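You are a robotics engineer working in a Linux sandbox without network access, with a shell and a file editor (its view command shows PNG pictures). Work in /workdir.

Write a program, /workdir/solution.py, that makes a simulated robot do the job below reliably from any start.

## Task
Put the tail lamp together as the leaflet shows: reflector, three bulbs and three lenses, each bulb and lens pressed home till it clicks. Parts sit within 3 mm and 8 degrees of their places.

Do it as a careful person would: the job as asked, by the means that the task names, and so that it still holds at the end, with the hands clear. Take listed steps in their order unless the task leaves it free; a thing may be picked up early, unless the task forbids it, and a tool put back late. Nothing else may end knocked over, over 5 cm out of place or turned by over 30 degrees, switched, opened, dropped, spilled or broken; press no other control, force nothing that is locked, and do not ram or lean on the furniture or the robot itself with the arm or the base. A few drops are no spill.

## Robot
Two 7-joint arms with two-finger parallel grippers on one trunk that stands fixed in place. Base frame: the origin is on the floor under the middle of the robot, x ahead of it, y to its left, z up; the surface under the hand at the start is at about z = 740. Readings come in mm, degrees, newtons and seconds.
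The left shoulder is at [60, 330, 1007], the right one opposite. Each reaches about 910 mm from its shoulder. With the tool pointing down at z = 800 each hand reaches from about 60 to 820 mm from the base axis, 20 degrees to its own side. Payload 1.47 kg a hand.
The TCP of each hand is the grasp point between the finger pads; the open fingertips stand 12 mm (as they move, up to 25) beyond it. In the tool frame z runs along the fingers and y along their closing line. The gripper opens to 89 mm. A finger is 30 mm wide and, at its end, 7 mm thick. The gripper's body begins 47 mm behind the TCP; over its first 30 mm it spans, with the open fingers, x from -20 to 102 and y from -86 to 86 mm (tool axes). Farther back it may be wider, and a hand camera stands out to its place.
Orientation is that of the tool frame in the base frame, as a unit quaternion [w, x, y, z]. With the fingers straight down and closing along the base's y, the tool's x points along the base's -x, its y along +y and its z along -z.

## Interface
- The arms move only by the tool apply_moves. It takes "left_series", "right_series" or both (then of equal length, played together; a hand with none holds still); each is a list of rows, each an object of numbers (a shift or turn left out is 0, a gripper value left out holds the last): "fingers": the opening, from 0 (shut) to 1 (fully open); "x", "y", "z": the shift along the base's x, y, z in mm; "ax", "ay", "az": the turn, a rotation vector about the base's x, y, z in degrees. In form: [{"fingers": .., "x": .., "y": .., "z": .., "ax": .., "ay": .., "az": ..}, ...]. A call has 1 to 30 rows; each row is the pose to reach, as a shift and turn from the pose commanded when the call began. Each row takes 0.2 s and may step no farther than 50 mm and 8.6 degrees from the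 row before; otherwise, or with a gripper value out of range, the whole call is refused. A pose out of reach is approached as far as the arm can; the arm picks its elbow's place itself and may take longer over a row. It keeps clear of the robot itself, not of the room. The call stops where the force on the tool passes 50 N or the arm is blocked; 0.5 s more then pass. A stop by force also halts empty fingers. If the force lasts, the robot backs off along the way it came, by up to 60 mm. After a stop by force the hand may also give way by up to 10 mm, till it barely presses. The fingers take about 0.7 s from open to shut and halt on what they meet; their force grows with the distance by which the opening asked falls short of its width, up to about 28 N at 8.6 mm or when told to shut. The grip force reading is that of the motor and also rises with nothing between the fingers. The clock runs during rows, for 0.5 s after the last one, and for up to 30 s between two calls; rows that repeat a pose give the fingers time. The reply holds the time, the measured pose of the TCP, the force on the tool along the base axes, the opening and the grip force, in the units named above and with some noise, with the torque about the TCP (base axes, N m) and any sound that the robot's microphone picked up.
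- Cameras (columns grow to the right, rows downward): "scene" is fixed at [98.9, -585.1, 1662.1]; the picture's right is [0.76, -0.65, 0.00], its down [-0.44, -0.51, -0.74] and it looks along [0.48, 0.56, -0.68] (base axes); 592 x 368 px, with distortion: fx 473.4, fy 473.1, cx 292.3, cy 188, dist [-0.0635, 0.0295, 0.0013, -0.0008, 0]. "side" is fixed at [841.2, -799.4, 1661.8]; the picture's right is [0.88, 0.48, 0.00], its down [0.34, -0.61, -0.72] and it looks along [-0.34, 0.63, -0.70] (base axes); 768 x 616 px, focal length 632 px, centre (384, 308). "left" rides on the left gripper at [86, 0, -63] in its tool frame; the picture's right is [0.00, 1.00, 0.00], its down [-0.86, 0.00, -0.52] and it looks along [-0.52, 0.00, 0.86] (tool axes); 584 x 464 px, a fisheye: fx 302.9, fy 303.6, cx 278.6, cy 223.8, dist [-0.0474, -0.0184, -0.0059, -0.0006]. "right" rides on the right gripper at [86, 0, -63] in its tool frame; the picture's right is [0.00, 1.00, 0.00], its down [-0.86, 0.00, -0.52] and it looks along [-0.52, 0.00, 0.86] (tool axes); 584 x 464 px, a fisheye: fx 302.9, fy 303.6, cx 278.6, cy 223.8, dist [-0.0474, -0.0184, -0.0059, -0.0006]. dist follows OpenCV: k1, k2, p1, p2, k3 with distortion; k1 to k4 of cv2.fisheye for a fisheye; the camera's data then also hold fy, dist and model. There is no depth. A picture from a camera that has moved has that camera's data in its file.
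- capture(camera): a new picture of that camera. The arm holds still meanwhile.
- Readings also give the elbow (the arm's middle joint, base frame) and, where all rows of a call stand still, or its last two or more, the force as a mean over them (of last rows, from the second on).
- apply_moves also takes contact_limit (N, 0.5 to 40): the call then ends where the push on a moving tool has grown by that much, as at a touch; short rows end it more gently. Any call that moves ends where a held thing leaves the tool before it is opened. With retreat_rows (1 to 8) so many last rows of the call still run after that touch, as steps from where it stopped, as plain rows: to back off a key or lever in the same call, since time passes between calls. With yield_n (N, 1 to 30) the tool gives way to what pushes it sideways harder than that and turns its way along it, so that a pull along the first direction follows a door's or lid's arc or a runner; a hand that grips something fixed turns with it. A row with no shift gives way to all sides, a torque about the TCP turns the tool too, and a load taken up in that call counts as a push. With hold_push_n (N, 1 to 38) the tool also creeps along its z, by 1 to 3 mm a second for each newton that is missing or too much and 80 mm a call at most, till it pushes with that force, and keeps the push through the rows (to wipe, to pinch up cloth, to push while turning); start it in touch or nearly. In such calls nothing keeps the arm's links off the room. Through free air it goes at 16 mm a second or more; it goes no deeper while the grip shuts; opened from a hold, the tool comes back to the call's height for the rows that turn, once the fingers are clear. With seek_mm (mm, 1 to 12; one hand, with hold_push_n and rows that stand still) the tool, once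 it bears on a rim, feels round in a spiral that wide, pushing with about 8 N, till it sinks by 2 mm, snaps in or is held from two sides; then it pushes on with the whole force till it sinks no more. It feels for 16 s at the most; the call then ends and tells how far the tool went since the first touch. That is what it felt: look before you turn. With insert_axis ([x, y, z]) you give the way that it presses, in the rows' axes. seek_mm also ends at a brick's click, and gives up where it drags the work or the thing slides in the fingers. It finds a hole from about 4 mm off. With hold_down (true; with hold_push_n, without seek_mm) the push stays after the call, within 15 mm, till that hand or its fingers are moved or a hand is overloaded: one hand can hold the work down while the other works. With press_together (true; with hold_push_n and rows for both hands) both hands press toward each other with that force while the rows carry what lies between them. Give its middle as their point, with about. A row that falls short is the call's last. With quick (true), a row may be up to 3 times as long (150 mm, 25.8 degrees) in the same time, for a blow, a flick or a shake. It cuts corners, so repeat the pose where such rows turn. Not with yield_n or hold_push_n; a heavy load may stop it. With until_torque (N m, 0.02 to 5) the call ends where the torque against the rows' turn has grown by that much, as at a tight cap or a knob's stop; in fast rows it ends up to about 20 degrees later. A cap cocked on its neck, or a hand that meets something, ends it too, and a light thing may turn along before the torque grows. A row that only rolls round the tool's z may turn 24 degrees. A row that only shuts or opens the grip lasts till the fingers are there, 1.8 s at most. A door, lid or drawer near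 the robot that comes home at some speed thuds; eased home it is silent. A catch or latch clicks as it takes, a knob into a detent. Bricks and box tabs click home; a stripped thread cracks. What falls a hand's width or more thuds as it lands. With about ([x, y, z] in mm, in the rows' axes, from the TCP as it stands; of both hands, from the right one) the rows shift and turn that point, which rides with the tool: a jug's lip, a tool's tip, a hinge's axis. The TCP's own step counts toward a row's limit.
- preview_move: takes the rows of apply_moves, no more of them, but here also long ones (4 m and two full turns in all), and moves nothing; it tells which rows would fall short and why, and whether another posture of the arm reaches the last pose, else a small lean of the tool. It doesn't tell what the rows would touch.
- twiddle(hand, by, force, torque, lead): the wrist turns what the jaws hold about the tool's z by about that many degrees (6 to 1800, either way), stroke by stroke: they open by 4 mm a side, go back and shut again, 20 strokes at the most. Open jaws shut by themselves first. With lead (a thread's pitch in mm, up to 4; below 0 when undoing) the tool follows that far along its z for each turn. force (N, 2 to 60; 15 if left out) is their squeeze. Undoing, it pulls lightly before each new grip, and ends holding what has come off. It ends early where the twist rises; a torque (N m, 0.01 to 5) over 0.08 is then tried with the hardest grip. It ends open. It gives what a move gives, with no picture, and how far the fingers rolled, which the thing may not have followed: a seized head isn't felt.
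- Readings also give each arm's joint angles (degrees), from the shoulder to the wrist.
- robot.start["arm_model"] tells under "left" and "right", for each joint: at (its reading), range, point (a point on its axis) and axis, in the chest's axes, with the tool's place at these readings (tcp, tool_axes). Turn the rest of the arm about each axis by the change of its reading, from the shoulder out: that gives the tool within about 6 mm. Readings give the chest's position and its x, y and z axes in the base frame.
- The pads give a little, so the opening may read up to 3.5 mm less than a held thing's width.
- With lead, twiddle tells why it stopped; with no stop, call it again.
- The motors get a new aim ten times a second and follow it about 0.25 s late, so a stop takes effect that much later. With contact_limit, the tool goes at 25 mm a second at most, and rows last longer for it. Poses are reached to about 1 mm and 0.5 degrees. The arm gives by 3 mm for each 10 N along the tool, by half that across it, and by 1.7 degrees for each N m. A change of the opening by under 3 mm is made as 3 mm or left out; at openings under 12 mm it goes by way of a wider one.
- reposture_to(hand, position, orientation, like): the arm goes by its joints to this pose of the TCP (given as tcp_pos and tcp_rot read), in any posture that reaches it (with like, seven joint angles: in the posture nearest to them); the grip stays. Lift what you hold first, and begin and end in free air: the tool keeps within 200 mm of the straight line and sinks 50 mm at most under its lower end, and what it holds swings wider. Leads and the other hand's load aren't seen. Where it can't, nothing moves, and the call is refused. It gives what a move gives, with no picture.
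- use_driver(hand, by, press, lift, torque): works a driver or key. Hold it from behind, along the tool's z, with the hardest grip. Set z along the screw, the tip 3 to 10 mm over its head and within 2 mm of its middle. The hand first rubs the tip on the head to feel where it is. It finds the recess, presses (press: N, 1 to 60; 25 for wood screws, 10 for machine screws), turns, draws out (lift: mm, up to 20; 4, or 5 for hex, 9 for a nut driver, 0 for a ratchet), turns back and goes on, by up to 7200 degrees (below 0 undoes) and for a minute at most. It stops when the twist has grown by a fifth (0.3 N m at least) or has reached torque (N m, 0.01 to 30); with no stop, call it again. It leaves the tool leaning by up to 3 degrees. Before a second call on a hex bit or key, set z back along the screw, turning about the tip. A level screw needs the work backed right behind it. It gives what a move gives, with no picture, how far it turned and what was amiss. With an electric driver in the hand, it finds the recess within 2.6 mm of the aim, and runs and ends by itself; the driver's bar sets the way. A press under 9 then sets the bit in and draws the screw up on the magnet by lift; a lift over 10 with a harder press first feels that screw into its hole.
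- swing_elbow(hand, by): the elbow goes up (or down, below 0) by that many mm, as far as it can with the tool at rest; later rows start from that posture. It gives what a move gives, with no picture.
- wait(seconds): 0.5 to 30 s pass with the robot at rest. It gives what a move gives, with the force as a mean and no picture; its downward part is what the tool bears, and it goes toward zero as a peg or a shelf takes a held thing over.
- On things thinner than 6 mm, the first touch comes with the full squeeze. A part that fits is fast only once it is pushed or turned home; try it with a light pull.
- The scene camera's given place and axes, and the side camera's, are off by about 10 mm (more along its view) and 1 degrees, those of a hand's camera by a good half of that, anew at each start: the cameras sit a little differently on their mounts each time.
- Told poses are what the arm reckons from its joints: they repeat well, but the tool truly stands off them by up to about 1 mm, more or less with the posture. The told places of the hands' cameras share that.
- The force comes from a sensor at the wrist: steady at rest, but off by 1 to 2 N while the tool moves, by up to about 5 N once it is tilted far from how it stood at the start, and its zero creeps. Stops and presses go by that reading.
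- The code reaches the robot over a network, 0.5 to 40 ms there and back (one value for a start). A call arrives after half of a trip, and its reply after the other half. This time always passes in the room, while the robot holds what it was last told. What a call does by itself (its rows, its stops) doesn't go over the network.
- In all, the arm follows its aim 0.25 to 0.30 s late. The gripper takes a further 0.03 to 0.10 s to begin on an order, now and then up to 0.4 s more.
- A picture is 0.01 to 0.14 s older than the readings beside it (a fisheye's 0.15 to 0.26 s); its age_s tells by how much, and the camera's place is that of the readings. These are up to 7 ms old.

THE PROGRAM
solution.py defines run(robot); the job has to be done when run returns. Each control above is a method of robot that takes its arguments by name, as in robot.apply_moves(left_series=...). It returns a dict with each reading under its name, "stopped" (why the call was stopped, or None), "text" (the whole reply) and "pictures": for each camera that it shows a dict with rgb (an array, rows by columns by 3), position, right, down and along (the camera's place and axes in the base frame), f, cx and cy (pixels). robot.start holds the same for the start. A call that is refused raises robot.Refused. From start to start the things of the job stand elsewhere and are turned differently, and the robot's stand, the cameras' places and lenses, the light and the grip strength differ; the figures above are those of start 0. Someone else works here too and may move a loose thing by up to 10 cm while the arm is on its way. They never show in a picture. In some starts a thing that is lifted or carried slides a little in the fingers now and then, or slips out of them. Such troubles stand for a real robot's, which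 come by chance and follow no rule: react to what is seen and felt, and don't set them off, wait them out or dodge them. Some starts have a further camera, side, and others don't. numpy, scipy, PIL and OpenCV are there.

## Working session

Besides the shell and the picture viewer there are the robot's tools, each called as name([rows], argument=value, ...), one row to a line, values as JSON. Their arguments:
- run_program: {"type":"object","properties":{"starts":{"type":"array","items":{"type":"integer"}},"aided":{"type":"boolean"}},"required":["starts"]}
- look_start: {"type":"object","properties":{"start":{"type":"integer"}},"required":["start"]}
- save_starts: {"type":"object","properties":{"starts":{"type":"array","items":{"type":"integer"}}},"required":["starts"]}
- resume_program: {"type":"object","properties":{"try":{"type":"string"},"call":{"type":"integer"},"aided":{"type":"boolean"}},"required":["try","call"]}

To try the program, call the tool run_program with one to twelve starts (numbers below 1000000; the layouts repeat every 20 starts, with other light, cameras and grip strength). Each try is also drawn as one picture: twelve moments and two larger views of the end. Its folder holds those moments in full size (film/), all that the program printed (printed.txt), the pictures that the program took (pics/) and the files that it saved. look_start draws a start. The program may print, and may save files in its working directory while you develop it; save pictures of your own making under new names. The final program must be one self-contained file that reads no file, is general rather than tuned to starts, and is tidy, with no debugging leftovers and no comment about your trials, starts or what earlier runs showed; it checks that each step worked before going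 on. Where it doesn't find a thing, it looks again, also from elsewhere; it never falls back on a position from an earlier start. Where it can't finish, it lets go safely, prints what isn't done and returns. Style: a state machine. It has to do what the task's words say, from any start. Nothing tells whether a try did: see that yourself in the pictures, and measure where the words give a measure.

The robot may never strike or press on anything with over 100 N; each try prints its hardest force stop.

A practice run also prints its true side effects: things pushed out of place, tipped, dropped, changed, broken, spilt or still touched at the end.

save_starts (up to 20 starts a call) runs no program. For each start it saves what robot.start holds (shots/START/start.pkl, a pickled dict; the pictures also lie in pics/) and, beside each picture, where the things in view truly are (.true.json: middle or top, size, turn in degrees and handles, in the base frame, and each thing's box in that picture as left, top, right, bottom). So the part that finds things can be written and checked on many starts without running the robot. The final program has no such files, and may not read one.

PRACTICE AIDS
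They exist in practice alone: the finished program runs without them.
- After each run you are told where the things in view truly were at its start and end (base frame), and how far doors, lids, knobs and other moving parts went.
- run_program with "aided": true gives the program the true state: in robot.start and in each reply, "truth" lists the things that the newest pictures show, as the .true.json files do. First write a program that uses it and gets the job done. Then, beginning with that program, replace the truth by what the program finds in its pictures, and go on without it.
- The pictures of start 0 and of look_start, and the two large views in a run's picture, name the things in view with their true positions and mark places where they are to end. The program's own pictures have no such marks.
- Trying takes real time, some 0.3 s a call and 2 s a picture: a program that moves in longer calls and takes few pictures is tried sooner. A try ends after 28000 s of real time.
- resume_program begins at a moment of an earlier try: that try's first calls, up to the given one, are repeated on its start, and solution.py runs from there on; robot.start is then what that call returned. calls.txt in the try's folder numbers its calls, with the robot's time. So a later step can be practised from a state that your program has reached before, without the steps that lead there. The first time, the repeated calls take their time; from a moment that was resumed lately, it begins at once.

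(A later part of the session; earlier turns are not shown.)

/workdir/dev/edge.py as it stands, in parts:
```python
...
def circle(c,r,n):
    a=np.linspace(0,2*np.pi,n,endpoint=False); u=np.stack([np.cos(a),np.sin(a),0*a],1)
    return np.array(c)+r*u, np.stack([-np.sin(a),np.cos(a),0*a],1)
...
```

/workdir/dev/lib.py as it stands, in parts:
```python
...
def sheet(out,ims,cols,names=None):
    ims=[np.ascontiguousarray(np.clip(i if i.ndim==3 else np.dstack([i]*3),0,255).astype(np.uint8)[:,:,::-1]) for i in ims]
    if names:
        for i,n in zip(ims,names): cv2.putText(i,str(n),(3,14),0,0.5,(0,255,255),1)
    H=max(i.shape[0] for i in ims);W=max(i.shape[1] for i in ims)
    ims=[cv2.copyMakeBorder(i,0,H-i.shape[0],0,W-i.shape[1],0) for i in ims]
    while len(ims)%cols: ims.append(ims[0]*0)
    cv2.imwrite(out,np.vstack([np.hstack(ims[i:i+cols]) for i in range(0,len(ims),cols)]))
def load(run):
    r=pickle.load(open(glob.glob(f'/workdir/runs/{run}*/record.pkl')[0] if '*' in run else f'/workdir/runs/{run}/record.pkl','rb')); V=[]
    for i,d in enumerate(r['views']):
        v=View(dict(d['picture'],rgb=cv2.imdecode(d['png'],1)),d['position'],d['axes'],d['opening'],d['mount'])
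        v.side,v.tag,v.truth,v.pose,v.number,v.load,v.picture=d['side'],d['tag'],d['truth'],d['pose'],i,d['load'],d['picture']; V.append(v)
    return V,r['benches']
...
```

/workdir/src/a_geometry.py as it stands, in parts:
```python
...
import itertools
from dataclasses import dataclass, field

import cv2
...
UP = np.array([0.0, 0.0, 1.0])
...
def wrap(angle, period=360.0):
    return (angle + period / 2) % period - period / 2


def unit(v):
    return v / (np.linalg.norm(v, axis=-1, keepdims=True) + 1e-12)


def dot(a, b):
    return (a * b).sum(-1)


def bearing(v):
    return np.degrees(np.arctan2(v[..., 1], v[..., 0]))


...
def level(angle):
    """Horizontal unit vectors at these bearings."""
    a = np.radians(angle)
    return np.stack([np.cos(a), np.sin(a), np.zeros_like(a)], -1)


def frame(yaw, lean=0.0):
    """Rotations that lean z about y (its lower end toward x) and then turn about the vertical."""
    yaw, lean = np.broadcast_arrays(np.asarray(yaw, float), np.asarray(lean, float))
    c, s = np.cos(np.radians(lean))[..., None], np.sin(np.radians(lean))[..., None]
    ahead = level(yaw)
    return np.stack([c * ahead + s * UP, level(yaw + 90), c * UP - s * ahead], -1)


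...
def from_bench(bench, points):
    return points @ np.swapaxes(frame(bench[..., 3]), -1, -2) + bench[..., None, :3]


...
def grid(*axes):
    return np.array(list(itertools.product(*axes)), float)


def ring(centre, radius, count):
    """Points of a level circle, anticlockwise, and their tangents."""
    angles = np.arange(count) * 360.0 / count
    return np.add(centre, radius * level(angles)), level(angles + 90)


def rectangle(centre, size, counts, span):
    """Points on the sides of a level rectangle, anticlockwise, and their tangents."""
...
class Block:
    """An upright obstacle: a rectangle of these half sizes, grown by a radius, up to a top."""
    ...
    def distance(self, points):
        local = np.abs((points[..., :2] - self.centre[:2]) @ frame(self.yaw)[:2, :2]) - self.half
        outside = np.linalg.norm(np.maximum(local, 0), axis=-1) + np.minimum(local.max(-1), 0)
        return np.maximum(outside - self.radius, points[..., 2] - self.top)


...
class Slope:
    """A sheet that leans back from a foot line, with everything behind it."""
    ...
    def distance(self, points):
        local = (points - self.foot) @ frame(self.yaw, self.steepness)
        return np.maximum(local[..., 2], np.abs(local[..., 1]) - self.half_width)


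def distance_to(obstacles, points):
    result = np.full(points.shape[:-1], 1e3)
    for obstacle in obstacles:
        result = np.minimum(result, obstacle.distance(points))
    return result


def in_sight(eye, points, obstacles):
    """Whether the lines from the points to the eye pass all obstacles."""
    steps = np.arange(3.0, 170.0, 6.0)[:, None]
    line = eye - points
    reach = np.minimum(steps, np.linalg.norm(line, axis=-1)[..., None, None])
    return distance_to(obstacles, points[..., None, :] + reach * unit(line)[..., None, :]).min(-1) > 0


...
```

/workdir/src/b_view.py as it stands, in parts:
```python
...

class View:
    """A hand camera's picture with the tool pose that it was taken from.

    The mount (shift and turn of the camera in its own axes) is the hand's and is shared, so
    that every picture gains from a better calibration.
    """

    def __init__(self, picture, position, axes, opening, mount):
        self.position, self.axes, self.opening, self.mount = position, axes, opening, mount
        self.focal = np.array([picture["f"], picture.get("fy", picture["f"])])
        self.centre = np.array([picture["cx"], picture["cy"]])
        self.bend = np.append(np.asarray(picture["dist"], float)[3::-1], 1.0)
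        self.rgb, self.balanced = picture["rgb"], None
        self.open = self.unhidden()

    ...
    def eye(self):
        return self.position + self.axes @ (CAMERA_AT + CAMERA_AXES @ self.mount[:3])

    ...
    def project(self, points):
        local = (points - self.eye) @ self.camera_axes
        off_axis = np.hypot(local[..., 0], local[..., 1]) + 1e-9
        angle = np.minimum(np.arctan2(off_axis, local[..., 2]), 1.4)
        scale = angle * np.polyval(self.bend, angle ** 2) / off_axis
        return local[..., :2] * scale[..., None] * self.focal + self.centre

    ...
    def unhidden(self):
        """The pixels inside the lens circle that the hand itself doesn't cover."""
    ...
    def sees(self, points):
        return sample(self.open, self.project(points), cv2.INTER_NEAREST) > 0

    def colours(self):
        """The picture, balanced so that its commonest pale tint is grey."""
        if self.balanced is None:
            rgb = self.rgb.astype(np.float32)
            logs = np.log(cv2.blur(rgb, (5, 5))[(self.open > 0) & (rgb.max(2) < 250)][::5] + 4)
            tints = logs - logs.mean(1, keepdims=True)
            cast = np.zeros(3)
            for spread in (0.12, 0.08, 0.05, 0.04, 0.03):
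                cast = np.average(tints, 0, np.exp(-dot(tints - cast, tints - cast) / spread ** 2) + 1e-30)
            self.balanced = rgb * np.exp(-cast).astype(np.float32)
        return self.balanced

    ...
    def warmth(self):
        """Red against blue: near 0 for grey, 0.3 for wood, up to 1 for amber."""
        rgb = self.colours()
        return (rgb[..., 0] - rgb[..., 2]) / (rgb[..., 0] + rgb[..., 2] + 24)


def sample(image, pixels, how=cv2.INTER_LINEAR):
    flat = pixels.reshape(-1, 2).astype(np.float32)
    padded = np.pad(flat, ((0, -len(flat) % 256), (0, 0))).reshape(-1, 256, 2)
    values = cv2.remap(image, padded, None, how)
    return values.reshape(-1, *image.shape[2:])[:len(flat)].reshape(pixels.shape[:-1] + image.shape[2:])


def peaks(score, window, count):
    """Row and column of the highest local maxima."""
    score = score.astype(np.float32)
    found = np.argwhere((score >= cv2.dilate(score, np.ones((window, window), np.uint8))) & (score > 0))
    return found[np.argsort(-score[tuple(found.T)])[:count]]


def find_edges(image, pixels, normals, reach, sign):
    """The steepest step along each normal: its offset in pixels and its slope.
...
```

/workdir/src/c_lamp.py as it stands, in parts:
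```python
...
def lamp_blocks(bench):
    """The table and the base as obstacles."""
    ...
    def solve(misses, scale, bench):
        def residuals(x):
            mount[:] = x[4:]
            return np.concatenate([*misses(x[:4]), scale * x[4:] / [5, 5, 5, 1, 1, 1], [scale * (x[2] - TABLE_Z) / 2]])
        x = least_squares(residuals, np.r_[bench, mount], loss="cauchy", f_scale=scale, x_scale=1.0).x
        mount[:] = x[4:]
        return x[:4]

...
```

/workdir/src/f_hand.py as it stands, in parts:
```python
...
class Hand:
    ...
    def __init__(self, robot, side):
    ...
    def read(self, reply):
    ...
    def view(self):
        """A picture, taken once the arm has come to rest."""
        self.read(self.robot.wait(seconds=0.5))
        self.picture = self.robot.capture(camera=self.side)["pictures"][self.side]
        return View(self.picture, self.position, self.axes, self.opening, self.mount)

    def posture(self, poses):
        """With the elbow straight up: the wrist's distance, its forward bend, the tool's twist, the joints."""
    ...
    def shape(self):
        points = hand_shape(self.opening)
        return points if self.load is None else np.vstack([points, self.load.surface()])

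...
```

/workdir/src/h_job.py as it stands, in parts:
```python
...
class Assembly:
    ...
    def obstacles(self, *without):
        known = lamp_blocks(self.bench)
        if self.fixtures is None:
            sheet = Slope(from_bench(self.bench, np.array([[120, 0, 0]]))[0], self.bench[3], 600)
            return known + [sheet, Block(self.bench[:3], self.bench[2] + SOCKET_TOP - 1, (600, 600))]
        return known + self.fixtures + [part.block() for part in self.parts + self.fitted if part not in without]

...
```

run_program(starts=[1,2,3,5,6,7,9,10], aided=true)

```text
start 1: the program ran to its end; ended at 74 s after 59 calls; force stops 0; side effects: none; picture: runs/011_start1/film.png
truly, at the start (base frame, mm): reflector bowl middle [587.0, 57.0, 748.0], turned -99.0 degrees; stop lamp bulb middle [675.0, -155.0, 758.0], turned 92.0 degrees; tail lamp lens middle [611.0, 248.0, 765.0], turned 153.0 degrees; indicator bulb middle [769.0, 42.0, 755.0], turned -30.0 degrees; indicator bulb middle [745.0, -148.0, 755.0], turned 140.0 degrees; indicator lens middle [686.0, -218.0, 765.0], turned -108.0 degrees; indicator lens middle [567.0, 141.0, 765.0], turned -65.0 degrees; bright drive sprocket middle [720.0, -515.0, 757.0], turned -90.0 degrees; distance tube middle [660.0, -855.0, 762.0], turned -90.0 degrees; sprocket board middle [720.0, -515.0, 747.0], turned -90.0 degrees
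truly, at the end (base frame, mm): reflector bowl middle [587.0, 57.0, 748.0], turned -99.0 degrees; stop lamp bulb middle [675.0, -155.0, 758.0], turned 92.0 degrees; tail lamp lens middle [611.0, 248.0, 765.0], turned 153.0 degrees; indicator bulb middle [769.0, 42.0, 755.0], turned -30.0 degrees; indicator bulb middle [745.0, -148.0, 755.0], turned 140.0 degrees; indicator lens middle [686.0, -218.0, 765.0], turned -108.0 degrees; indicator lens middle [567.0, 141.0, 765.0], turned -65.0 degrees; bulb holder middle [585.0, -120.0, 748.0], turned -90.0 degrees; bright drive sprocket middle [720.0, -515.0, 757.0], turned -90.0 degrees; sprocket board middle [720.0, -515.0, 747.0], turned -90.0 degrees; lamp leaflet middle [958.0, -12.0, 873.0], turned -108.0 degrees
right [690.72  48.62 739.28  -0.35] [ 3.84  3.97  7.77 -0.4   0.03  0.41] 0.8966074313408724
left [689.87  49.54 740.63   0.08] [-0.96 -0.8  -2.4   0.47  0.66 -0.16] 0.7229102167182663
calls 59 views 19 real 104

start 2: the program ran to its end; ended at 73 s after 59 calls; force stops 0; side effects: none; picture: runs/011_start2/film.png
truly, at the start (base frame, mm): reflector bowl middle [711.0, 257.0, 748.0], turned 87.0 degrees; stop lamp bulb middle [773.0, -60.0, 758.0], turned 178.0 degrees; tail lamp lens middle [636.0, 359.0, 765.0], turned -69.0 degrees; indicator bulb middle [640.0, -138.0, 755.0], turned -159.0 degrees; indicator bulb middle [538.0, -145.0, 755.0], turned -156.0 degrees; indicator lens middle [752.0, -177.0, 765.0], turned -48.0 degrees; indicator lens middle [568.0, 133.0, 765.0], turned -126.0 degrees; bright drive sprocket middle [720.0, -515.0, 757.0], turned -90.0 degrees; sprocket board middle [720.0, -515.0, 747.0], turned -90.0 degrees
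truly, at the end (base frame, mm): reflector bowl middle [711.0, 257.0, 748.0], turned 87.0 degrees; stop lamp bulb middle [773.0, -60.0, 758.0], turned 178.0 degrees; tail lamp lens middle [636.0, 359.0, 765.0], turned -69.0 degrees; indicator bulb middle [640.0, -138.0, 755.0], turned -159.0 degrees; indicator bulb middle [538.0, -145.0, 755.0], turned -156.0 degrees; indicator lens middle [752.0, -177.0, 765.0], turned -48.0 degrees; indicator lens middle [568.0, 133.0, 765.0], turned -126.0 degrees; bulb holder middle [585.0, -120.0, 748.0], turned -90.0 degrees; bright drive sprocket middle [720.0, -515.0, 757.0], turned -90.0 degrees; sprocket board middle [720.0, -515.0, 747.0], turned -90.0 degrees; lamp leaflet middle [945.0, -25.0, 873.0], turned -103.0 degrees
right [689.79  49.53 740.08  -0.12] [ 4.2  -5.15  2.19 -0.08 -0.06  0.08] 0.7916666666666666
left [689.71  49.47 739.64   0.08] [ 2.79 -3.65  7.65 -0.78 -0.6  -0.11] 0.8256172839506173
calls 59 views 19 real 103

start 3: the program ran to its end; ended at 59 s after 40 calls; force stops 0; side effects: none; picture: runs/011_start3/film.png
truly, at the start (base frame, mm): reflector bowl middle [339.0, 554.0, 748.0], turned -17.0 degrees; stop lamp bulb middle [435.0, 427.0, 758.0], turned 50.0 degrees; tail lamp lens middle [248.0, 710.0, 765.0], turned -28.0 degrees; indicator bulb middle [662.0, 453.0, 755.0], turned 82.0 degrees; indicator bulb middle [406.0, 394.0, 755.0], turned 152.0 degrees; indicator lens middle [815.0, 434.0, 765.0], turned 133.0 degrees; indicator lens middle [671.0, 305.0, 765.0], turned -84.0 degrees; lamp leaflet middle [654.0, 707.0, 873.0], turned -37.0 degrees; bulb holder middle [569.0, 258.0, 748.0], turned -45.0 degrees
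truly, at the end (base frame, mm): reflector bowl middle [339.0, 554.0, 748.0], turned -17.0 degrees; stop lamp bulb middle [435.0, 427.0, 758.0], turned 50.0 degrees; tail lamp lens middle [248.0, 710.0, 765.0], turned -28.0 degrees; indicator bulb middle [662.0, 453.0, 755.0], turned 82.0 degrees; indicator bulb middle [406.0, 394.0, 755.0], turned 152.0 degrees; indicator lens middle [815.0, 434.0, 765.0], turned 133.0 degrees; indicator lens middle [671.0, 305.0, 765.0], turned -84.0 degrees; lamp leaflet middle [654.0, 707.0, 873.0], turned -37.0 degrees
left [523.14 452.94 740.65  44.83] [ 4.14  7.04 -5.18 -0.5  -0.21 -0.05] 0.8553654743390358
calls 40 views 13 real 80

start 5: the program ran to its end; ended at 73 s after 59 calls; force stops 0; side effects: none; picture: runs/011_start5/film.png
truly, at the start (base frame, mm): reflector bowl middle [693.0, 270.0, 748.0], turned 151.0 degrees; stop lamp bulb middle [600.0, 8.0, 758.0], turned -51.0 degrees; tail lamp lens middle [606.0, 280.0, 765.0], turned 88.0 degrees; indicator bulb middle [797.0, -89.0, 755.0], turned -155.0 degrees; indicator bulb middle [740.0, -216.0, 755.0], turned 178.0 degrees; indicator lens middle [608.0, 64.0, 765.0], turned -86.0 degrees; indicator lens middle [679.0, -194.0, 765.0], turned -163.0 degrees; distance tube middle [660.0, -855.0, 762.0], turned -90.0 degrees; bright drive sprocket middle [720.0, -515.0, 757.0], turned -90.0 degrees; sprocket board middle [720.0, -515.0, 747.0], turned -90.0 degrees; bulb holder middle [585.0, -120.0, 748.0], turned -90.0 degrees
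truly, at the end (base frame, mm): reflector bowl middle [693.0, 270.0, 748.0], turned 151.0 degrees; stop lamp bulb middle [600.0, 8.0, 758.0], turned -51.0 degrees; tail lamp lens middle [606.0, 280.0, 765.0], turned 88.0 degrees; indicator bulb middle [797.0, -89.0, 755.0], turned -155.0 degrees; indicator bulb middle [740.0, -216.0, 755.0], turned 178.0 degrees; indicator lens middle [608.0, 64.0, 765.0], turned -86.0 degrees; indicator lens middle [679.0, -194.0, 765.0], turned -163.0 degrees; bulb holder middle [585.0, -120.0, 748.0], turned -90.0 degrees; bright drive sprocket middle [720.0, -515.0, 757.0], turned -90.0 degrees; sprocket board middle [720.0, -515.0, 747.0], turned -90.0 degrees; lamp leaflet middle [952.0, 50.0, 873.0], turned -98.0 degrees
right [690.18  49.26 740.17  -0.03] [ 3.44  3.81 -6.8  -0.21 -0.01  0.6 ] 0.8548644338118022
left [690.02  49.54 740.53  -0.08] [ 3.58 -6.38 -9.91  0.45 -0.33  0.18] 0.7299382716049383
calls 59 views 19 real 109

start 6: the program ran to its end; ended at 74 s after 59 calls; force stops 0; side effects: none; picture: runs/011_start6/film.png
truly, at the start (base frame, mm): reflector bowl middle [592.0, 116.0, 748.0], turned -53.0 degrees; stop lamp bulb middle [660.0, -197.0, 758.0], turned 62.0 degrees; tail lamp lens middle [707.0, 308.0, 765.0], turned 59.0 degrees; indicator bulb middle [548.0, -16.0, 755.0], turned -109.0 degrees; indicator bulb middle [659.0, -153.0, 755.0], turned 20.0 degrees; indicator lens middle [730.0, -168.0, 765.0], turned 10.0 degrees; indicator lens middle [767.0, -45.0, 765.0], turned -28.0 degrees; bulb holder middle [585.0, -120.0, 748.0], turned -90.0 degrees
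truly, at the end (base frame, mm): reflector bowl middle [592.0, 116.0, 748.0], turned -53.0 degrees; stop lamp bulb middle [660.0, -197.0, 758.0], turned 62.0 degrees; tail lamp lens middle [707.0, 308.0, 765.0], turned 59.0 degrees; indicator bulb middle [548.0, -16.0, 755.0], turned -109.0 degrees; indicator bulb middle [659.0, -153.0, 755.0], turned 20.0 degrees; indicator lens middle [730.0, -168.0, 765.0], turned 10.0 degrees; indicator lens middle [767.0, -45.0, 765.0], turned -28.0 degrees; lamp leaflet middle [940.0, 132.0, 873.0], turned -82.0 degrees; bulb holder middle [585.0, -120.0, 748.0], turned -90.0 degrees; bright drive sprocket middle [720.0, -515.0, 757.0], turned -90.0 degrees; sprocket board middle [720.0, -515.0, 747.0], turned -90.0 degrees
right [689.13  50.29 738.39  -0.08] [-3.36  0.57 -6.39 -0.18  0.36 -0.19] 0.9157566302652106
left [690.19  49.79 739.5    0.22] [ 1.17  0.16 -9.12 -0.36  0.19 -0.67] 0.7913446676970634
calls 59 views 19 real 110

start 7: the program ran to its end; ended at 71 s after 59 calls; force stops 0; side effects: none; picture: runs/011_start7/film.png
truly, at the start (base frame, mm): reflector bowl middle [710.0, 292.0, 748.0], turned 18.0 degrees; stop lamp bulb middle [600.0, -285.0, 758.0], turned 5.0 degrees; tail lamp lens middle [607.0, 276.0, 765.0], turned -134.0 degrees; indicator bulb middle [586.0, -54.0, 755.0], turned -150.0 degrees; indicator bulb middle [633.0, -70.0, 755.0], turned -138.0 degrees; indicator lens middle [841.0, -273.0, 765.0], turned 44.0 degrees; indicator lens middle [607.0, 13.0, 765.0], turned 61.0 degrees; bulb holder middle [585.0, -170.0, 748.0], turned -90.0 degrees
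truly, at the end (base frame, mm): reflector bowl middle [710.0, 292.0, 748.0], turned 18.0 degrees; stop lamp bulb middle [600.0, -285.0, 758.0], turned 5.0 degrees; tail lamp lens middle [607.0, 276.0, 765.0], turned -134.0 degrees; indicator bulb middle [586.0, -54.0, 755.0], turned -150.0 degrees; indicator bulb middle [633.0, -70.0, 755.0], turned -138.0 degrees; indicator lens middle [841.0, -273.0, 765.0], turned 44.0 degrees; indicator lens middle [607.0, 13.0, 765.0], turned 61.0 degrees; lamp leaflet middle [897.0, 71.0, 873.0], turned -100.0 degrees; bulb holder middle [585.0, -170.0, 748.0], turned -90.0 degrees; bright drive sprocket middle [720.0, -565.0, 757.0], turned -90.0 degrees; sprocket board middle [720.0, -565.0, 747.0], turned -90.0 degrees
right [689.76   0.3  740.88  -0.14] [ 3.08 -2.13  0.64 -0.53 -0.46  0.01] 0.8996913580246914
left [690.07   0.13 739.92   0.08] [-3.69  0.25 -9.26  0.41 -0.62  0.04] 0.6521739130434783
calls 59 views 19 real 102

start 9: the program ran to its end; ended at 80 s after 59 calls; force stops 0; side effects: none; picture: runs/011_start9/film.png
truly, at the start (base frame, mm): reflector bowl middle [752.0, 344.0, 748.0], turned 158.0 degrees; stop lamp bulb middle [581.0, 325.0, 758.0], turned 171.0 degrees; tail lamp lens middle [609.0, 423.0, 765.0], turned 31.0 degrees; indicator bulb middle [567.0, 91.0, 755.0], turned 33.0 degrees; indicator bulb middle [653.0, -117.0, 755.0], turned -144.0 degrees; indicator lens middle [774.0, 226.0, 765.0], turned 149.0 degrees; indicator lens middle [584.0, 195.0, 765.0], turned -84.0 degrees; bulb holder middle [585.0, -70.0, 748.0], turned -90.0 degrees
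truly, at the end (base frame, mm): reflector bowl middle [752.0, 344.0, 748.0], turned 158.0 degrees; stop lamp bulb middle [581.0, 325.0, 758.0], turned 171.0 degrees; tail lamp lens middle [609.0, 423.0, 765.0], turned 31.0 degrees; indicator bulb middle [567.0, 91.0, 755.0], turned 33.0 degrees; indicator bulb middle [653.0, -117.0, 755.0], turned -144.0 degrees; indicator lens middle [774.0, 226.0, 765.0], turned 149.0 degrees; indicator lens middle [584.0, 195.0, 765.0], turned -84.0 degrees; lamp leaflet middle [962.0, 177.0, 873.0], turned -101.0 degrees; bright drive sprocket middle [720.0, -465.0, 757.0], turned -90.0 degrees; bulb holder middle [585.0, -70.0, 748.0], turned -90.0 degrees; sprocket board middle [720.0, -465.0, 747.0], turned -90.0 degrees
right [689.74  99.74 740.75   0.01] [ 2.97  2.79 -5.77 -0.19 -0.35 -0.18] 0.8200312989045383
left [690.09  99.95 740.03   0.14] [ 3.95  0.49  8.96 -0.    0.24  0.15] 0.8734567901234568
calls 59 views 19 real 107

start 10: the program ran to its end; ended at 73 s after 59 calls; force stops 0; side effects: none; picture: runs/011_start10/film.png
truly, at the start (base frame, mm): reflector bowl middle [635.0, 297.0, 748.0], turned -14.0 degrees; stop lamp bulb middle [524.0, -218.0, 758.0], turned -163.0 degrees; tail lamp lens middle [579.0, 123.0, 765.0], turned -161.0 degrees; indicator bulb middle [701.0, 233.0, 755.0], turned 112.0 degrees; indicator bulb middle [746.0, -188.0, 755.0], turned 39.0 degrees; indicator lens middle [778.0, -20.0, 765.0], turned 106.0 degrees; indicator lens middle [686.0, -166.0, 765.0], turned 17.0 degrees; distance tube middle [660.0, -855.0, 762.0], turned -90.0 degrees; bright drive sprocket middle [720.0, -515.0, 757.0], turned -90.0 degrees; sprocket board middle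 [720.0, -515.0, 747.0], turned -90.0 degrees
truly, at the end (base frame, mm): reflector bowl middle [635.0, 297.0, 748.0], turned -14.0 degrees; stop lamp bulb middle [524.0, -218.0, 758.0], turned -163.0 degrees; tail lamp lens middle [579.0, 123.0, 765.0], turned -161.0 degrees; indicator bulb middle [701.0, 233.0, 755.0], turned 112.0 degrees; indicator bulb middle [746.0, -188.0, 755.0], turned 39.0 degrees; indicator lens middle [778.0, -20.0, 765.0], turned 106.0 degrees; indicator lens middle [686.0, -166.0, 765.0], turned 17.0 degrees; bulb holder middle [585.0, -120.0, 748.0], turned -90.0 degrees; lamp leaflet middle [958.0, 90.0, 873.0], turned -100.0 degrees; bright drive sprocket middle [720.0, -515.0, 757.0], turned -90.0 degrees; sprocket board middle [720.0, -515.0, 747.0], turned -90.0 degrees
right [690.1   49.37 739.59   0.16] [-3.67  2.9   6.07  0.12  0.05 -0.03] 0.8873456790123457
left [690.6   50.95 739.92   0.  ] [ 1.45 -1.35  6.75  0.17 -0.08 -0.4 ] 0.7978395061728395
calls 59 views 19 real 104
```

```bash
cd /workdir && cat >> dev/lib.py <<'E'
np.set_printoptions(suppress=True,precision=2,linewidth=200)
SURVEYS=[r[14:] for r in sorted(glob.glob('/workdir/runs/011_*'))]+['010_start0','010_start8','010_start13','009_start4']
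def survey(run):
    V,B=load(run); s=int(run.split('start')[1]); T={}
    for v in V:
        for t in v.truth or []: T[(t['name'],tuple(t['centre']))]=t
    V=[v for v in V if 'calibrate' in v.tag]
    for v in V: v.open=v.unhidden()
    return V,B['left'],list(T.values()),s
E
cat > dev/t10.py <<'E'
from lib import *
st={}; ims=[]
for run in SURVEYS:
    V,b,T,s=survey(run)
    for t in T:
        if t['name'] in('reflector bowl','stop lamp bulb','tail lamp lens','indicator bulb','indicator lens','bulb holder','lamp leaflet'):
            c=np.array(t['centre'],float)
            if 'holder' in t['name']: c=c+[15,0,8]
            if 'bulb' in t['name'] and 'holder' not in t['name']: c=c+[0,0,4]
            for v in V:
                if v.sees(c[None])[0] and np.linalg.norm(c-v.eye)<380:
                    r,g,bl=sample(cv2.blur(v.colours(),(3,3)),v.project(c[None]))[0]; tb=np.median(v.colours()[v.open>0].mean(1))
                    st.setdefault(t['name'],[]).append([(r-bl)/(r+bl+24),(g-bl)/(r-bl+1e-3),(r+g+bl)/3/tb,r/tb])
    if s in(1,7,9):
        g=grid(np.arange(-230,330,1.5),np.arange(-440,440,1.5),[16]).reshape(374,-1,3); P=from_bench(b,g)
        S=np.array([np.where(v.sees(P)[...,None],sample(v.colours(),v.project(P)),np.nan) for v in V])
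        import warnings; warnings.simplefilter('ignore')
        ims.append(np.nan_to_num(np.nanmedian(S,0))[::-1,::-1]); ims.append(np.dstack([np.isfinite(S[...,0]).sum(0)*20]*3)[::-1,::-1])
for k in st: print(k,len(st[k]),*[np.percentile(np.array(st[k])[:,i],[3,20,50,80,97]) for i in range(4)])
sheet('pics/v1.png',ims[::2]+ims[1:2],2)
E
python3 dev/t10.py
```

```text
reflector bowl 96 [-0.01 -0.    0.01  0.01  0.02] [-0.78  0.04  0.38  1.25  3.56] [0.51 0.58 0.67 0.76 0.85] [0.51 0.58 0.68 0.76 0.86]
stop lamp bulb 107 [-0.02 -0.    0.01  0.02  0.05] [-0.95  0.39  0.62  0.88  2.82] [1.13 1.48 1.83 2.21 2.41] [1.15 1.54 1.86 2.17 2.4 ]
tail lamp lens 90 [0.36 0.49 0.55 0.58 0.66] [0.01 0.02 0.03 0.04 0.05] [0.58 0.69 0.77 0.86 1.08] [1.23 1.43 1.55 1.65 1.81]
indicator bulb 228 [0.23 0.33 0.38 0.4  0.42] [0.53 0.55 0.57 0.58 0.67] [0.8  1.03 1.29 1.55 1.92] [1.14 1.47 1.79 2.07 2.35]
indicator lens 208 [0.58 0.64 0.67 0.7  0.75] [0.42 0.45 0.46 0.48 0.5 ] [0.81 1.1  1.2  1.27 1.35] [1.46 1.96 2.11 2.23 2.36]
bulb holder 128 [0.18 0.19 0.2  0.2  0.21] [0.43 0.45 0.45 0.46 0.47] [0.84 0.94 1.07 1.12 1.16] [1.04 1.16 1.31 1.37 1.43]
lamp leaflet 11 [0.07 0.09 0.12 0.13 0.15] [0.49 0.5  0.53 0.56 0.58] [0.7  0.78 0.88 1.   1.12] [0.75 0.87 1.02 1.1  1.31]
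```

View /workdir/pics/v1.png

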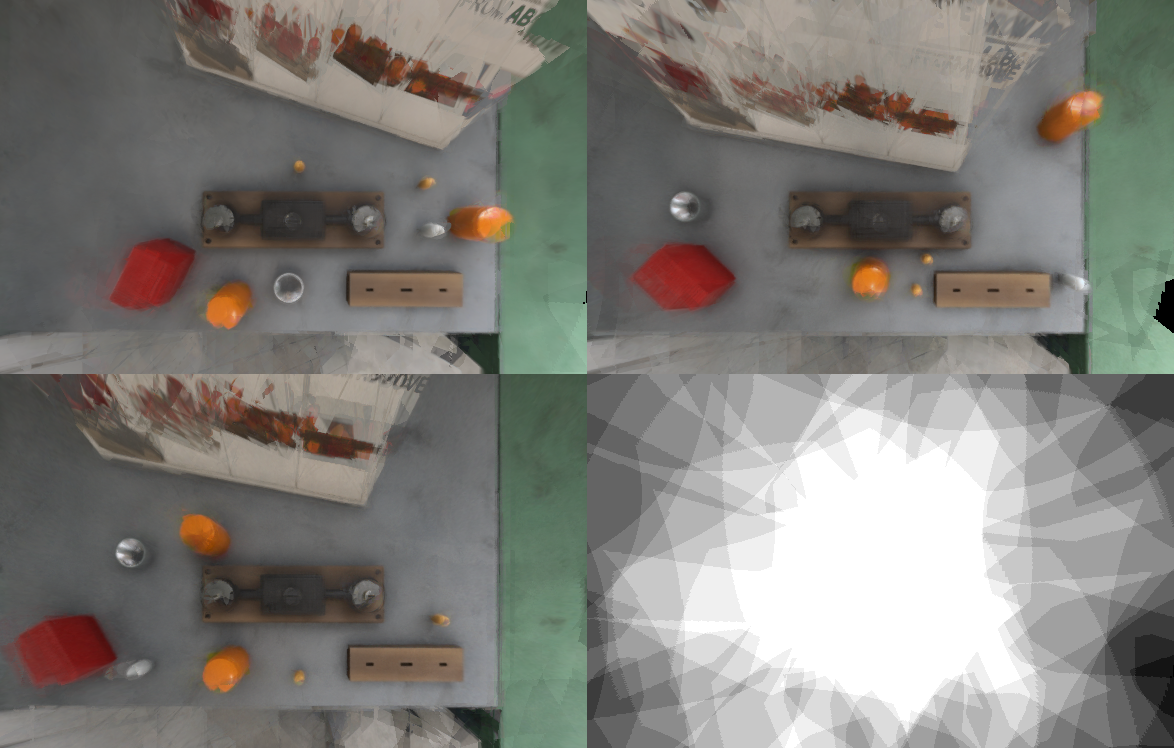

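```bash
cd /workdir && cat > dev/t11.py <<'E'
from lib import *
for run in SURVEYS[:8]:
    V,b,T,s=survey(run)
    P=from_bench(b,grid(np.arange(-150,100,20),np.arange(-300,400,20),[0]))
    for side in('left','right'):
        o=[]
        for v in V:
            if v.side!=side: continue
            c=np.median(sample(v.rgb.astype(np.float32),v.project(P[v.sees(P)])),0); l=np.log(c); o.append([l[0]-l[2],l[1]-(l[0]+l[2])/2,c.mean(),np.median((v.warmth()[...,None])[tuple(v.project(P[v.sees(P)]).round().astype(int).T[::-1])])])
        if o: o=np.array(o); print(s,side[0],o.min(0),o.max(0))
E
python3 dev/t11.py
```

```text
1 l [ 0.12  0.   87.46  0.  ] [  0.21   0.02 101.58   0.01]
1 r [ 0.07 -0.   89.09  0.  ] [  0.27   0.05 120.84   0.02]
10 l [ 0.18  0.01 88.84  0.  ] [  0.28   0.02 100.12   0.01]
10 r [ 0.13 -0.01 82.   -0.  ] [  0.32   0.03 111.76   0.01]
2 l [ 0.15 -0.03 87.6   0.  ] [  0.21   0.03 107.01   0.01]
2 r [ 0.15 -0.01 86.91 -0.  ] [  0.24   0.05 112.86   0.01]
3 l [ 0.07 -0.   85.73  0.  ] [  0.15   0.03 112.23   0.01]
5 l [ 0.17 -0.01 90.32  0.  ] [  0.27   0.02 104.38   0.01]
5 r [ 0.12  0.02 84.56  0.  ] [  0.27   0.05 116.69   0.01]
6 l [ 0.17 -0.03 79.    0.01] [  0.24   0.02 102.18   0.01]
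6 r [ 0.06 -0.01 93.32 -0.  ] [  0.13   0.02 118.55   0.01]
7 l [ 0.29 -0.02 87.5   0.  ] [  0.34   0.02 109.18   0.01]
7 r [ 0.13 -0.02 90.94 -0.  ] [  0.27   0.04 138.58   0.02]
9 l [ 0.02  0.   88.91 -0.  ] [  0.12   0.05 103.13   0.01]
9 r [ 0.04  0.02 76.91 -0.  ] [  0.16   0.03 108.38   0.01]
```

```bash
cd /workdir && python3 - <<'E'
s=open('src/b_view.py').read()
a=s.index('    def colours(self):'); b=s.index('def sample(')
s=s[:a]+'''    @cached_property
    def colours(self):
        """Red, green and blue as multiples of the table's grey."""
        rgb = self.rgb.astype(np.float32)
        pale = rgb[self.open > 0]
        if self.bench is not None:
            table = from_bench(self.bench, TABLE_SPOTS)
            table = table[self.sees(table)]
            pale = sample(rgb, self.project(table)) if len(table) > 200 else pale
        return rgb / np.maximum(np.median(pale, 0), 10)

    def contrast(self, first, second):
        a, b = self.colours[..., first], self.colours[..., second]
        return (a - b) / (a + b + 0.25)

    def brightness(self):
        return np.log(self.colours.mean(2) + 0.12)

    def warmth(self):
        """Red against blue: 0 for grey, 0.12 for paper, 0.2 for wood, more for amber and red."""
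        return self.contrast(0, 2)

    def amber(self):
        return np.minimum(self.warmth(), 1.4 * self.contrast(1, 2))

    def red(self):
        return self.contrast(0, 1) - 0.5 * np.abs(self.contrast(1, 2))

    def white(self):
        return self.brightness() - 3 * np.abs(self.warmth())

    def wood(self):
        return 0.2 - np.minimum(np.abs(cv2.blur(self.warmth(), (2, 2)) - 0.2), 0.25)

    def glint(self):
        """Thin bright lines, such as a polished rim."""
        brightness = self.brightness()
        return np.clip(brightness - cv2.GaussianBlur(brightness, (0, 0), 2.5), 0, 0.12)


'''+s[b:]
s=s.replace('''    def __init__(self, picture, position, axes, opening, mount):
        self.position, self.axes, self.opening, self.mount = position, axes, opening, mount
''','''    def __init__(self, picture, position, axes, opening, mount, bench=None):
        self.position, self.axes, self.opening, self.mount, self.bench = position, axes, opening, mount, bench
''').replace('''self.rgb, self.balanced = picture["rgb"], None''','''self.rgb = picture["rgb"]''')
s=s.replace('''class View:''','''TABLE_SPOTS = grid(np.arange(-170, 130, 7), np.arange(-320, 400, 7), [0])


class View:''')
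s=s.replace("cv2.blur(self.warmth(), (2, 2))","self.warmth()")
open('src/b_view.py','w').write(s)
s=open('src/a_geometry.py').read()
s=s.replace("from dataclasses import dataclass, field\n","from dataclasses import dataclass, replace\nfrom functools import cached_property\n")
open('src/a_geometry.py','w').write(s)
s=open('src/f_hand.py').read()
s=s.replace("self.opening, self.mount)\n\n    def posture","self.opening, self.mount, self.bench)\n\n    def posture")
open('src/f_hand.py','w').write(s)
s=open('dev/lib.py').read()
s=s.replace("d['opening'],d['mount'])","d['opening'],d['mount'],r['benches'][d['side']])")
open('dev/lib.py','w').write(s)
E
cat > src/d_parts.py <<'E'
# ---------------------------------------------------------------- the loose things

@dataclass(eq=False)
class Kind:
    """A sort of thing: a rectangle of these half sizes, grown by a radius that changes with height."""
    name: str
    profile: tuple          # (height, radius) from the foot up
    stain: object           # the View method in whose image it stands out
    depth: float            # by about how much
    half: tuple = (0.0, 0.0)
    grip: float = 0.0       # height of the pads' lowest corner above the foot
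    entry: float = 0.0      # height of the foot where it comes to its guide on the lamp
    home: float = 0.0       # height of the foot when it is home
    push: float = 0.0       # the hardest push that it is given; none if it only rests in its place
    blade: float = 0.0      # length of a bulb's blade

    def __post_init__(self):
        self.height = self.profile[-1][0]
        self.waist, self.radius = max(self.profile, key=lambda level: level[1])
        self.width = 2 * (self.half[1] + self.radius)
        self.boxy = self.half[0] > 0
        self.keyed = self.boxy or self.blade > 0
        outlines = [rectangle([0, 0, height], 2 * np.add(self.half, radius), (5, 7), 1)[0] if self.boxy
                    else ring([0, 0, height], radius, 32)[0] for height, radius in self.profile]
        self.surface = np.vstack(outlines)


REFLECTOR = Kind("reflector", ((0, 13), (8, 18.5), (16, 22)), View.brightness, 0.3, grip=5, entry=56, home=46)
STOP_BULB = Kind("stop bulb", ((8, 6), (11, 8.5), (15, 10), (27, 10), (32, 8.5), (35.5, 5), (37, 1)),
                 View.white, 0.4, grip=17, entry=56, home=47.5, push=24, blade=15)
INDICATOR_BULB = Kind("indicator bulb", ((7.5, 4), (10, 6), (14, 7.5), (23, 7.5), (27, 6.3), (30, 3.5), (31, 1)),
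                      View.amber, 0.3, grip=12, entry=56, home=47.5, push=24, blade=9)
TAIL_LENS = Kind("tail lens", ((0, 0), (50, 0)), View.red, 0.45, (43, 27), grip=18, entry=46, home=40, push=36)
INDICATOR_LENS = Kind("indicator lens", ((0, 25), (42, 25), (48, 19), (50, 3)),
                      View.amber, 0.6, grip=18, entry=45.5, home=40, push=32)
HOLDER = Kind("bulb holder", ((0, 0), (16, 0)), View.wood, 0.2, (85, 25))
LEAFLET_HALF_WIDTH = 210.0


@dataclass(eq=False)
class Part:
    """A thing of a kind: the middle of its underside and its axes, x along a box or a blade."""
    kind: Kind
    foot: np.ndarray
    axes: np.ndarray

    @property
    def yaw(self):
        return bearing(self.axes[:, 0])

    def place(self, points):
        return points @ self.axes.T + self.foot

    def surface(self):
        return self.place(np.vstack([self.kind.surface, np.zeros(3)]))

    def block(self):
        return Block(self.foot, self.foot[2] + self.kind.height, self.kind.half, self.kind.radius, self.yaw)

    def seen_from(self, position, axes):
        return Part(self.kind, (self.foot - position) @ axes, axes.T @ self.axes)

    def carried_by(self, position, axes):
        return Part(self.kind, axes @ self.foot + position, axes @ self.axes)

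    def shifted(self, motion):
        """Moved by a shift and by a turn about its middle."""
        axes = Rotation.from_rotvec(motion[3:], degrees=True).as_matrix() @ self.axes
        return Part(self.kind, self.foot + motion[:3] + (self.axes - axes)[:, 2] * self.kind.height / 2, axes)


def outline(view, part, count):
    """Points all round a part's outline in a picture, their pixels and the outward normals there."""
    surface = part.place(part.kind.surface)
    pixels = view.project(surface)
    hull = cv2.convexHull(pixels.astype(np.float32), returnPoints=False)[:, 0]
    hull = np.append(hull, hull[0])
    run = np.r_[0, np.cumsum(np.linalg.norm(np.diff(pixels[hull], axis=0), axis=1))]
    steps = (np.arange(count) + np.array([[0.3], [0.5], [0.7]])) * run[-1] / count
    before, points, after = np.stack([np.interp(steps, run, axis) for axis in surface[hull].T], -1)
    normals = unit(view.project(after) - view.project(before))[:, ::-1] * [1, -1]
    return points, view.project(points), normals


ON_TABLE = np.diag([20.0, 20, 0, 0, 0, 20])[[0, 1, 5]]


def fit_outline(views, part, obstacles, motions=ON_TABLE, reaches=(7, 4, 2.5, 2)):
    """Move a part by these motions (rows, scaled to what is likely) till it fits the pictures' edges.

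    Returns the part and the share of its visible outline that lies on an edge.
    """
    kind, total, share = part.kind, np.zeros(len(motions)), 0.0
    images = [kind.stain(view) for view in views]
    for reach in reaches:
        slopes, misses, hits = [np.zeros((0, len(motions)))], [[]], [[]]
        for view, image in zip(views, images):
            points, pixels, normals = outline(view, part, 64)
            offset, slope = find_edges(image, pixels, normals, reach, kind is not REFLECTOR)
            seen = view.sees(points) & in_sight(view.eye, points + 0.5 * UP, obstacles)
            found = seen & (slope > kind.depth / 10)
            own = (points - part.foot) @ part.axes
            moved = [dot(view.project(part.shifted(0.01 * m).place(own)) - pixels, normals) * 100 for m in motions]
            slopes.append(np.transpose(moved)[found])
            misses.append(offset[found])
            hits.append((found & (np.abs(offset) < 1.3))[seen])
        slopes, misses, hits = map(np.concatenate, (slopes, misses, hits))
        share = hits.sum() / max(len(hits), 16)
        step, scale = np.zeros(len(motions)), reach / 2
        for _ in range(6):
            weights = 0.5 / (1 + ((misses - slopes @ step) / scale) ** 2)
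            step = np.linalg.solve(slopes.T * weights @ slopes + np.eye(len(step)), slopes.T * weights @ misses - total)
            scale = max(0.6 * scale, 0.5)
        total += step
        part = part.shifted(step @ motions)
    return part, share


def fullness(views, part):
    """How strongly a part's inside has the colour of its kind; about 1 if it is there."""
    values = []
    for view in views:
        points, pixels, normals = outline(view, part, 32)
        inner = pixels.mean(0) + (pixels - pixels.mean(0)) * np.array([0.3, 0.7])[:, None, None]
        image, seen = part.kind.stain(view), sample(view.open, inner, cv2.INTER_NEAREST) > 0
        if seen.any():
            around = np.percentile(sample(image, pixels + 4 * normals), 30)
            values.append(np.percentile(sample(image, inner)[seen], 65) - around)
    return np.median(values) / part.kind.depth if values else 0.0


CELL = 2.0
PLAN_X, PLAN_Y = np.arange(-220, 320, CELL), np.arange(-440, 440, CELL)


def plan_points(bench, height):
    return from_bench(bench, np.stack(np.broadcast_arrays(PLAN_X[:, None], PLAN_Y, height), -1))


def plan_image(views, points, stain):
    """The pictures laid on a level plane and merged; those from nearer count more."""
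    total, weights = np.zeros((2, *points.shape[:2]), np.float32)
    for view in views:
        pixels = view.project(points)
        weight = sample(view.open, pixels, cv2.INTER_NEAREST) * (200 / np.linalg.norm(points - view.eye, axis=-1)) ** 4
        total += weight * sample(stain(view), pixels)
        weights += weight
    return total / (weights + 0.02)


def matches(plan, half, radius, yaws, hollow=False):
    """How much a shape, or only its rim, stands out of a plan: the best score and its yaw in each cell."""
    span = np.arange(-1, 1.001, 1 / np.ceil((np.hypot(*half) + radius + 12) / CELL))
    offsets = grid(span, span).reshape(len(span), -1, 2) * CELL * (len(span) // 2)
    scores = []
    for yaw in yaws:
        outside = Block(np.zeros(3), 1e3, half, radius, yaw).distance(np.dstack([offsets, 0 * offsets[..., 0]]))
        inner = (outside < 0.5) & (outside > (-2.5 if hollow else -1e3))
        outer = (outside > 3) & (outside < 11)
        scores.append(cv2.filter2D(plan, -1, (inner / inner.sum() - outer / outer.sum()).astype(np.float32)))
    return np.max(scores, 0), np.asarray(yaws)[np.argmax(scores, 0)]


def find_leaflet(views, bench):
    """The leaflet that leans behind the lamp, from the line where its paper meets the table."""
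    points = plan_points(bench, 4.0)
    paper = plan_image(views, points, lambda view: np.clip(view.warmth(), 0.02, 0.1)) - 0.02
    paper[PLAN_X < 60] = 0
    score, yaws = matches(paper, (8, LEAFLET_HALF_WIDTH), 0, np.arange(-36, 37, 2.0))
    best = np.unravel_index(score.argmax(), score.shape)
    yaw = bench[3] + yaws[best]
    return [Slope(points[best] - 14 * level(yaw) - 4 * UP, yaw, LEAFLET_HALF_WIDTH + 12)] if score[best] > 0.012 else []


def best_views(views, part, obstacles, count):
    middle = part.place(np.array([[0, 0, part.kind.height / 2]]))
    views = [view for view in views if view.sees(middle)[0] and in_sight(view.eye, middle, obstacles)[0]]
    return sorted(views, key=lambda view: np.linalg.norm(view.eye - middle))[:count]


def confirm(views, part, obstacles, reaches=(7, 4, 2.5, 2)):
    """A standing part fitted to the pictures, with a mark of how sure it is that it stands there."""
    views = best_views(views, part, obstacles, 6)
    part, share = fit_outline(views, part, obstacles, ON_TABLE[:2 + part.kind.boxy], reaches)
    return part, share * (1 if part.kind is REFLECTOR else np.clip(fullness(views, part) / 0.6, 0, 1))


def find_parts(views, bench, kind, count, obstacles):
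    """Up to so many things of a kind that stand on the free table."""
    hollow = kind is REFLECTOR
    points = plan_points(bench, kind.height * (1 if hollow else 0.6))
    plan = plan_image(views, points, View.glint if hollow else kind.stain)
    room = distance_to(obstacles[1:], points * [1, 1, 0] + [0, 0, bench[2] + 8])
    plan[room < 0] = 0
    score, yaws = matches(plan, kind.half, kind.radius, np.arange(0, 180, 7.5 if kind.boxy else 180), hollow)
    found = []
    for cell in map(tuple, peaks(score * (room > kind.width / 2 - 4), 9, count + 4)):
        guess = Part(kind, np.r_[points[cell][:2], bench[2]], frame(bench[3] + yaws[cell]))
        found.append(confirm(views, guess, obstacles))
    DEBUG.append(found)
    parts = []
    for part, mark in sorted(found, key=lambda entry: -entry[1]):
        if mark > 0.45 and distance_to([other.block() for other in parts], part.foot) > kind.width / 2 - 2:
            parts.append(part)
    return parts[:count]
DEBUG=[]
E
cat > dev/t12.py <<'E'
from lib import *
NAMES={REFLECTOR:'reflector bowl',STOP_BULB:'stop lamp bulb',TAIL_LENS:'tail lamp lens',INDICATOR_BULB:'indicator bulb',INDICATOR_LENS:'indicator lens',HOLDER:'bulb holder'}
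if __name__=='__main__':
  for run in SURVEYS:
    V,b,T,s=survey(run); t0=time.time()
    obs=lamp_blocks(b); L=find_leaflet(V,b); obs+=L
    tl=[t for t in T if t['name']=='lamp leaflet']; o=''
    if L and tl: o='leaf %s %.0f'%((np.array(tl[0]['centre'])-L[0].foot)[:2]@frame(L[0].yaw)[:2,:2].round(3),wrap(L[0].yaw-tl[0]['yaw']-90))
    for k,n in((TAIL_LENS,1),(INDICATOR_LENS,2),(HOLDER,1),(REFLECTOR,1),(STOP_BULB,1),(INDICATOR_BULB,2)):
        P=find_parts(V,b,k,n,obs); obs+=[p.block() for p in P]; tr=[t for t in T if t['name']==NAMES[k]]
        good={};bad=0
        for p,m in DEBUG[-1]:
            d=[np.linalg.norm(p.foot[:2]-t['centre'][:2]) for t in tr]; i=np.argmin(d)
            if d[i]<5:
                if m>good.get(i,(0,))[0]: good[i]=(m,d[i])
            else: bad=max(bad,m)
        o+=' | '+' '.join('%.2f/%.1f'%g for g in good.values())+(' MISS' if len(good)<n else '')+' x%.2f'%bad
    print(s,o,'%.1fs'%(time.time()-t0))
E
python3 dev/t12.py
```

```text
1 leaf [98.25 -3.26] -2 | 0.75/0.3 x0.07 | 0.55/1.4 0.66/2.4 x0.01 | 0.99/1.0 x0.33 | 0.87/1.4 x0.27 | 0.82/1.0 x0.18 | 0.86/1.6 0.83/2.7 x0.23 5.5s
10 leaf [97.55 -1.61] -2 | 0.59/1.1 x0.13 | 0.45/0.9 0.66/0.8 x0.01 | 0.90/0.8 x0.25 | 0.86/1.3 x0.21 | 0.83/1.3 x0.52 | 0.91/1.4 0.86/1.0 x0.32 5.7s
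2  | 0.72/0.5 x0.03 | 0.62/1.7 0.63/1.2 x0.02 | 0.91/0.7 x0.29 | 0.94/0.7 x0.36 | 0.91/0.7 x0.25 | 0.81/1.2 0.66/1.9 x0.31 5.6s
3 leaf [100.48   0.94] -2 | 0.90/0.9 x0.11 | 0.65/0.9 0.68/1.9 x0.01 | 0.91/0.3 x0.35 | 0.96/0.8 x0.62 | 0.96/0.3 x0.41 | 0.88/1.2 0.89/0.7 x0.41 4.4s
5  | 0.75/0.2 x0.06 | 0.45/1.0 0.70/1.4 x0.01 | 0.98/0.5 x0.30 | 0.89/0.7 x0.40 | 0.92/0.7 x0.28 | 0.86/1.8 0.85/1.2 x0.34 5.9s
6  | 0.81/0.4 x0.06 | 0.40/0.7 0.61/0.5 x0.01 | 0.88/0.9 x0.31 | 0.90/0.4 x0.41 | 0.78/1.1 x0.55 | 0.91/1.0 0.75/0.5 x0.29 5.7s
7  | 0.84/0.7 x0.03 | 0.47/1.1 0.60/1.9 x0.06 | 0.89/0.7 x0.34 | 0.84/0.6 x0.42 | 0.77/0.8 x0.17 | 0.69/0.3 0.60/0.9 x0.46 5.4s
9 leaf [19.64 22.06] -1 | 0.82/0.6 x0.20 | 0.67/1.0 0.62/1.0 x0.02 | 0.92/0.3 x0.27 | 0.91/0.1 x0.49 | 0.97/0.5 x0.30 | 0.86/0.3 0.75/1.1 x0.37 5.7s
0 leaf [100.33  -2.3 ] -1 | 0.70/1.4 x0.04 | 0.54/1.1 0.64/2.0 x0.02 | 0.89/0.9 x0.29 | 0.86/0.9 x0.25 | 0.87/0.2 x0.35 | 0.79/0.9 0.73/0.3 x0.30 5.6s
8  | 0.61/1.3 x0.25 | 0.57/1.7 0.41/1.4 x0.01 | 0.58/2.2 x0.29 | 0.80/2.1 x0.41 | 0.80/1.3 x0.32 | 0.64/1.9 0.46/2.4 x0.52 5.5s
13 leaf [194.74 370.21] 3 | 0.68/1.5 x0.24 | 0.43/2.1 0.40/2.6 x0.01 | 0.58/3.4 x0.22 | 0.58/1.0 x0.37 | 0.76/1.2 x0.33 | 0.76/2.4 0.51/4.7 x0.27 4.7s
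4  |  MISS x0.17 | 0.61/1.6 0.58/1.1 x0.02 | 0.58/2.1 x0.34 | 0.76/1.1 x0.49 | 0.77/0.6 x0.34 | 0.67/0.5 0.75/1.2 x0.50 5.5s
```

```bash
cd /workdir && cat >> dev/lib.py <<'E'
NAMES={REFLECTOR:'reflector bowl',STOP_BULB:'stop lamp bulb',TAIL_LENS:'tail lamp lens',INDICATOR_BULB:'indicator bulb',INDICATOR_LENS:'indicator lens',HOLDER:'bulb holder'}
KINDS={n:k for k,n in NAMES.items()}
def true_part(t): k=KINDS[t['name']]; return Part(k,np.array([*t['centre'][:2],740.]),frame(t['yaw']))
def crop(v,p,size=240,edges=True,img=None,pad=1.35):
    pts,px,n=outline(v,p,64); c=(px.min(0)+px.max(0))/2; r=max((px.max(0)-px.min(0)).max()/2*pad,14); k=size/(2*r)
    M=np.array([[k,0,size/2-k*c[0]],[0,k,size/2-k*c[1]]]); im=cv2.warpAffine(v.rgb if img is None else np.dstack([np.clip(img,0,255).astype(np.uint8)]*3),M,(size,size),flags=cv2.INTER_CUBIC)
    off,sl=find_edges(p.kind.stain(v),px,n,4,p.kind is not REFLECTOR)
    for q,e,s in zip(px,px+off[:,None]*n,sl):
        cv2.circle(im,tuple((M@[*q,1]).round().astype(int).tolist()),1,(0,255,0),-1)
        if edges and s>p.kind.depth/10: cv2.circle(im,tuple((M@[*e,1]).round().astype(int).tolist()),1,(0,120,255),-1)
    return im
E
cat > dev/t13.py <<'E'
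from lib import *
ims=[]
for run in ('011_start6','011_start5'):
    V,b,T,s=survey(run)
    for t in T:
        if t['name'] in KINDS and 'holder' not in t['name']:
            p=true_part(t); W=best_views(V,p,[],6); ims+=[crop(W[0],p,200),crop(W[-1],p,200)]
sheet('pics/v1.png',ims,7)
E
python3 dev/t13.py
```

```text
(no output)
```

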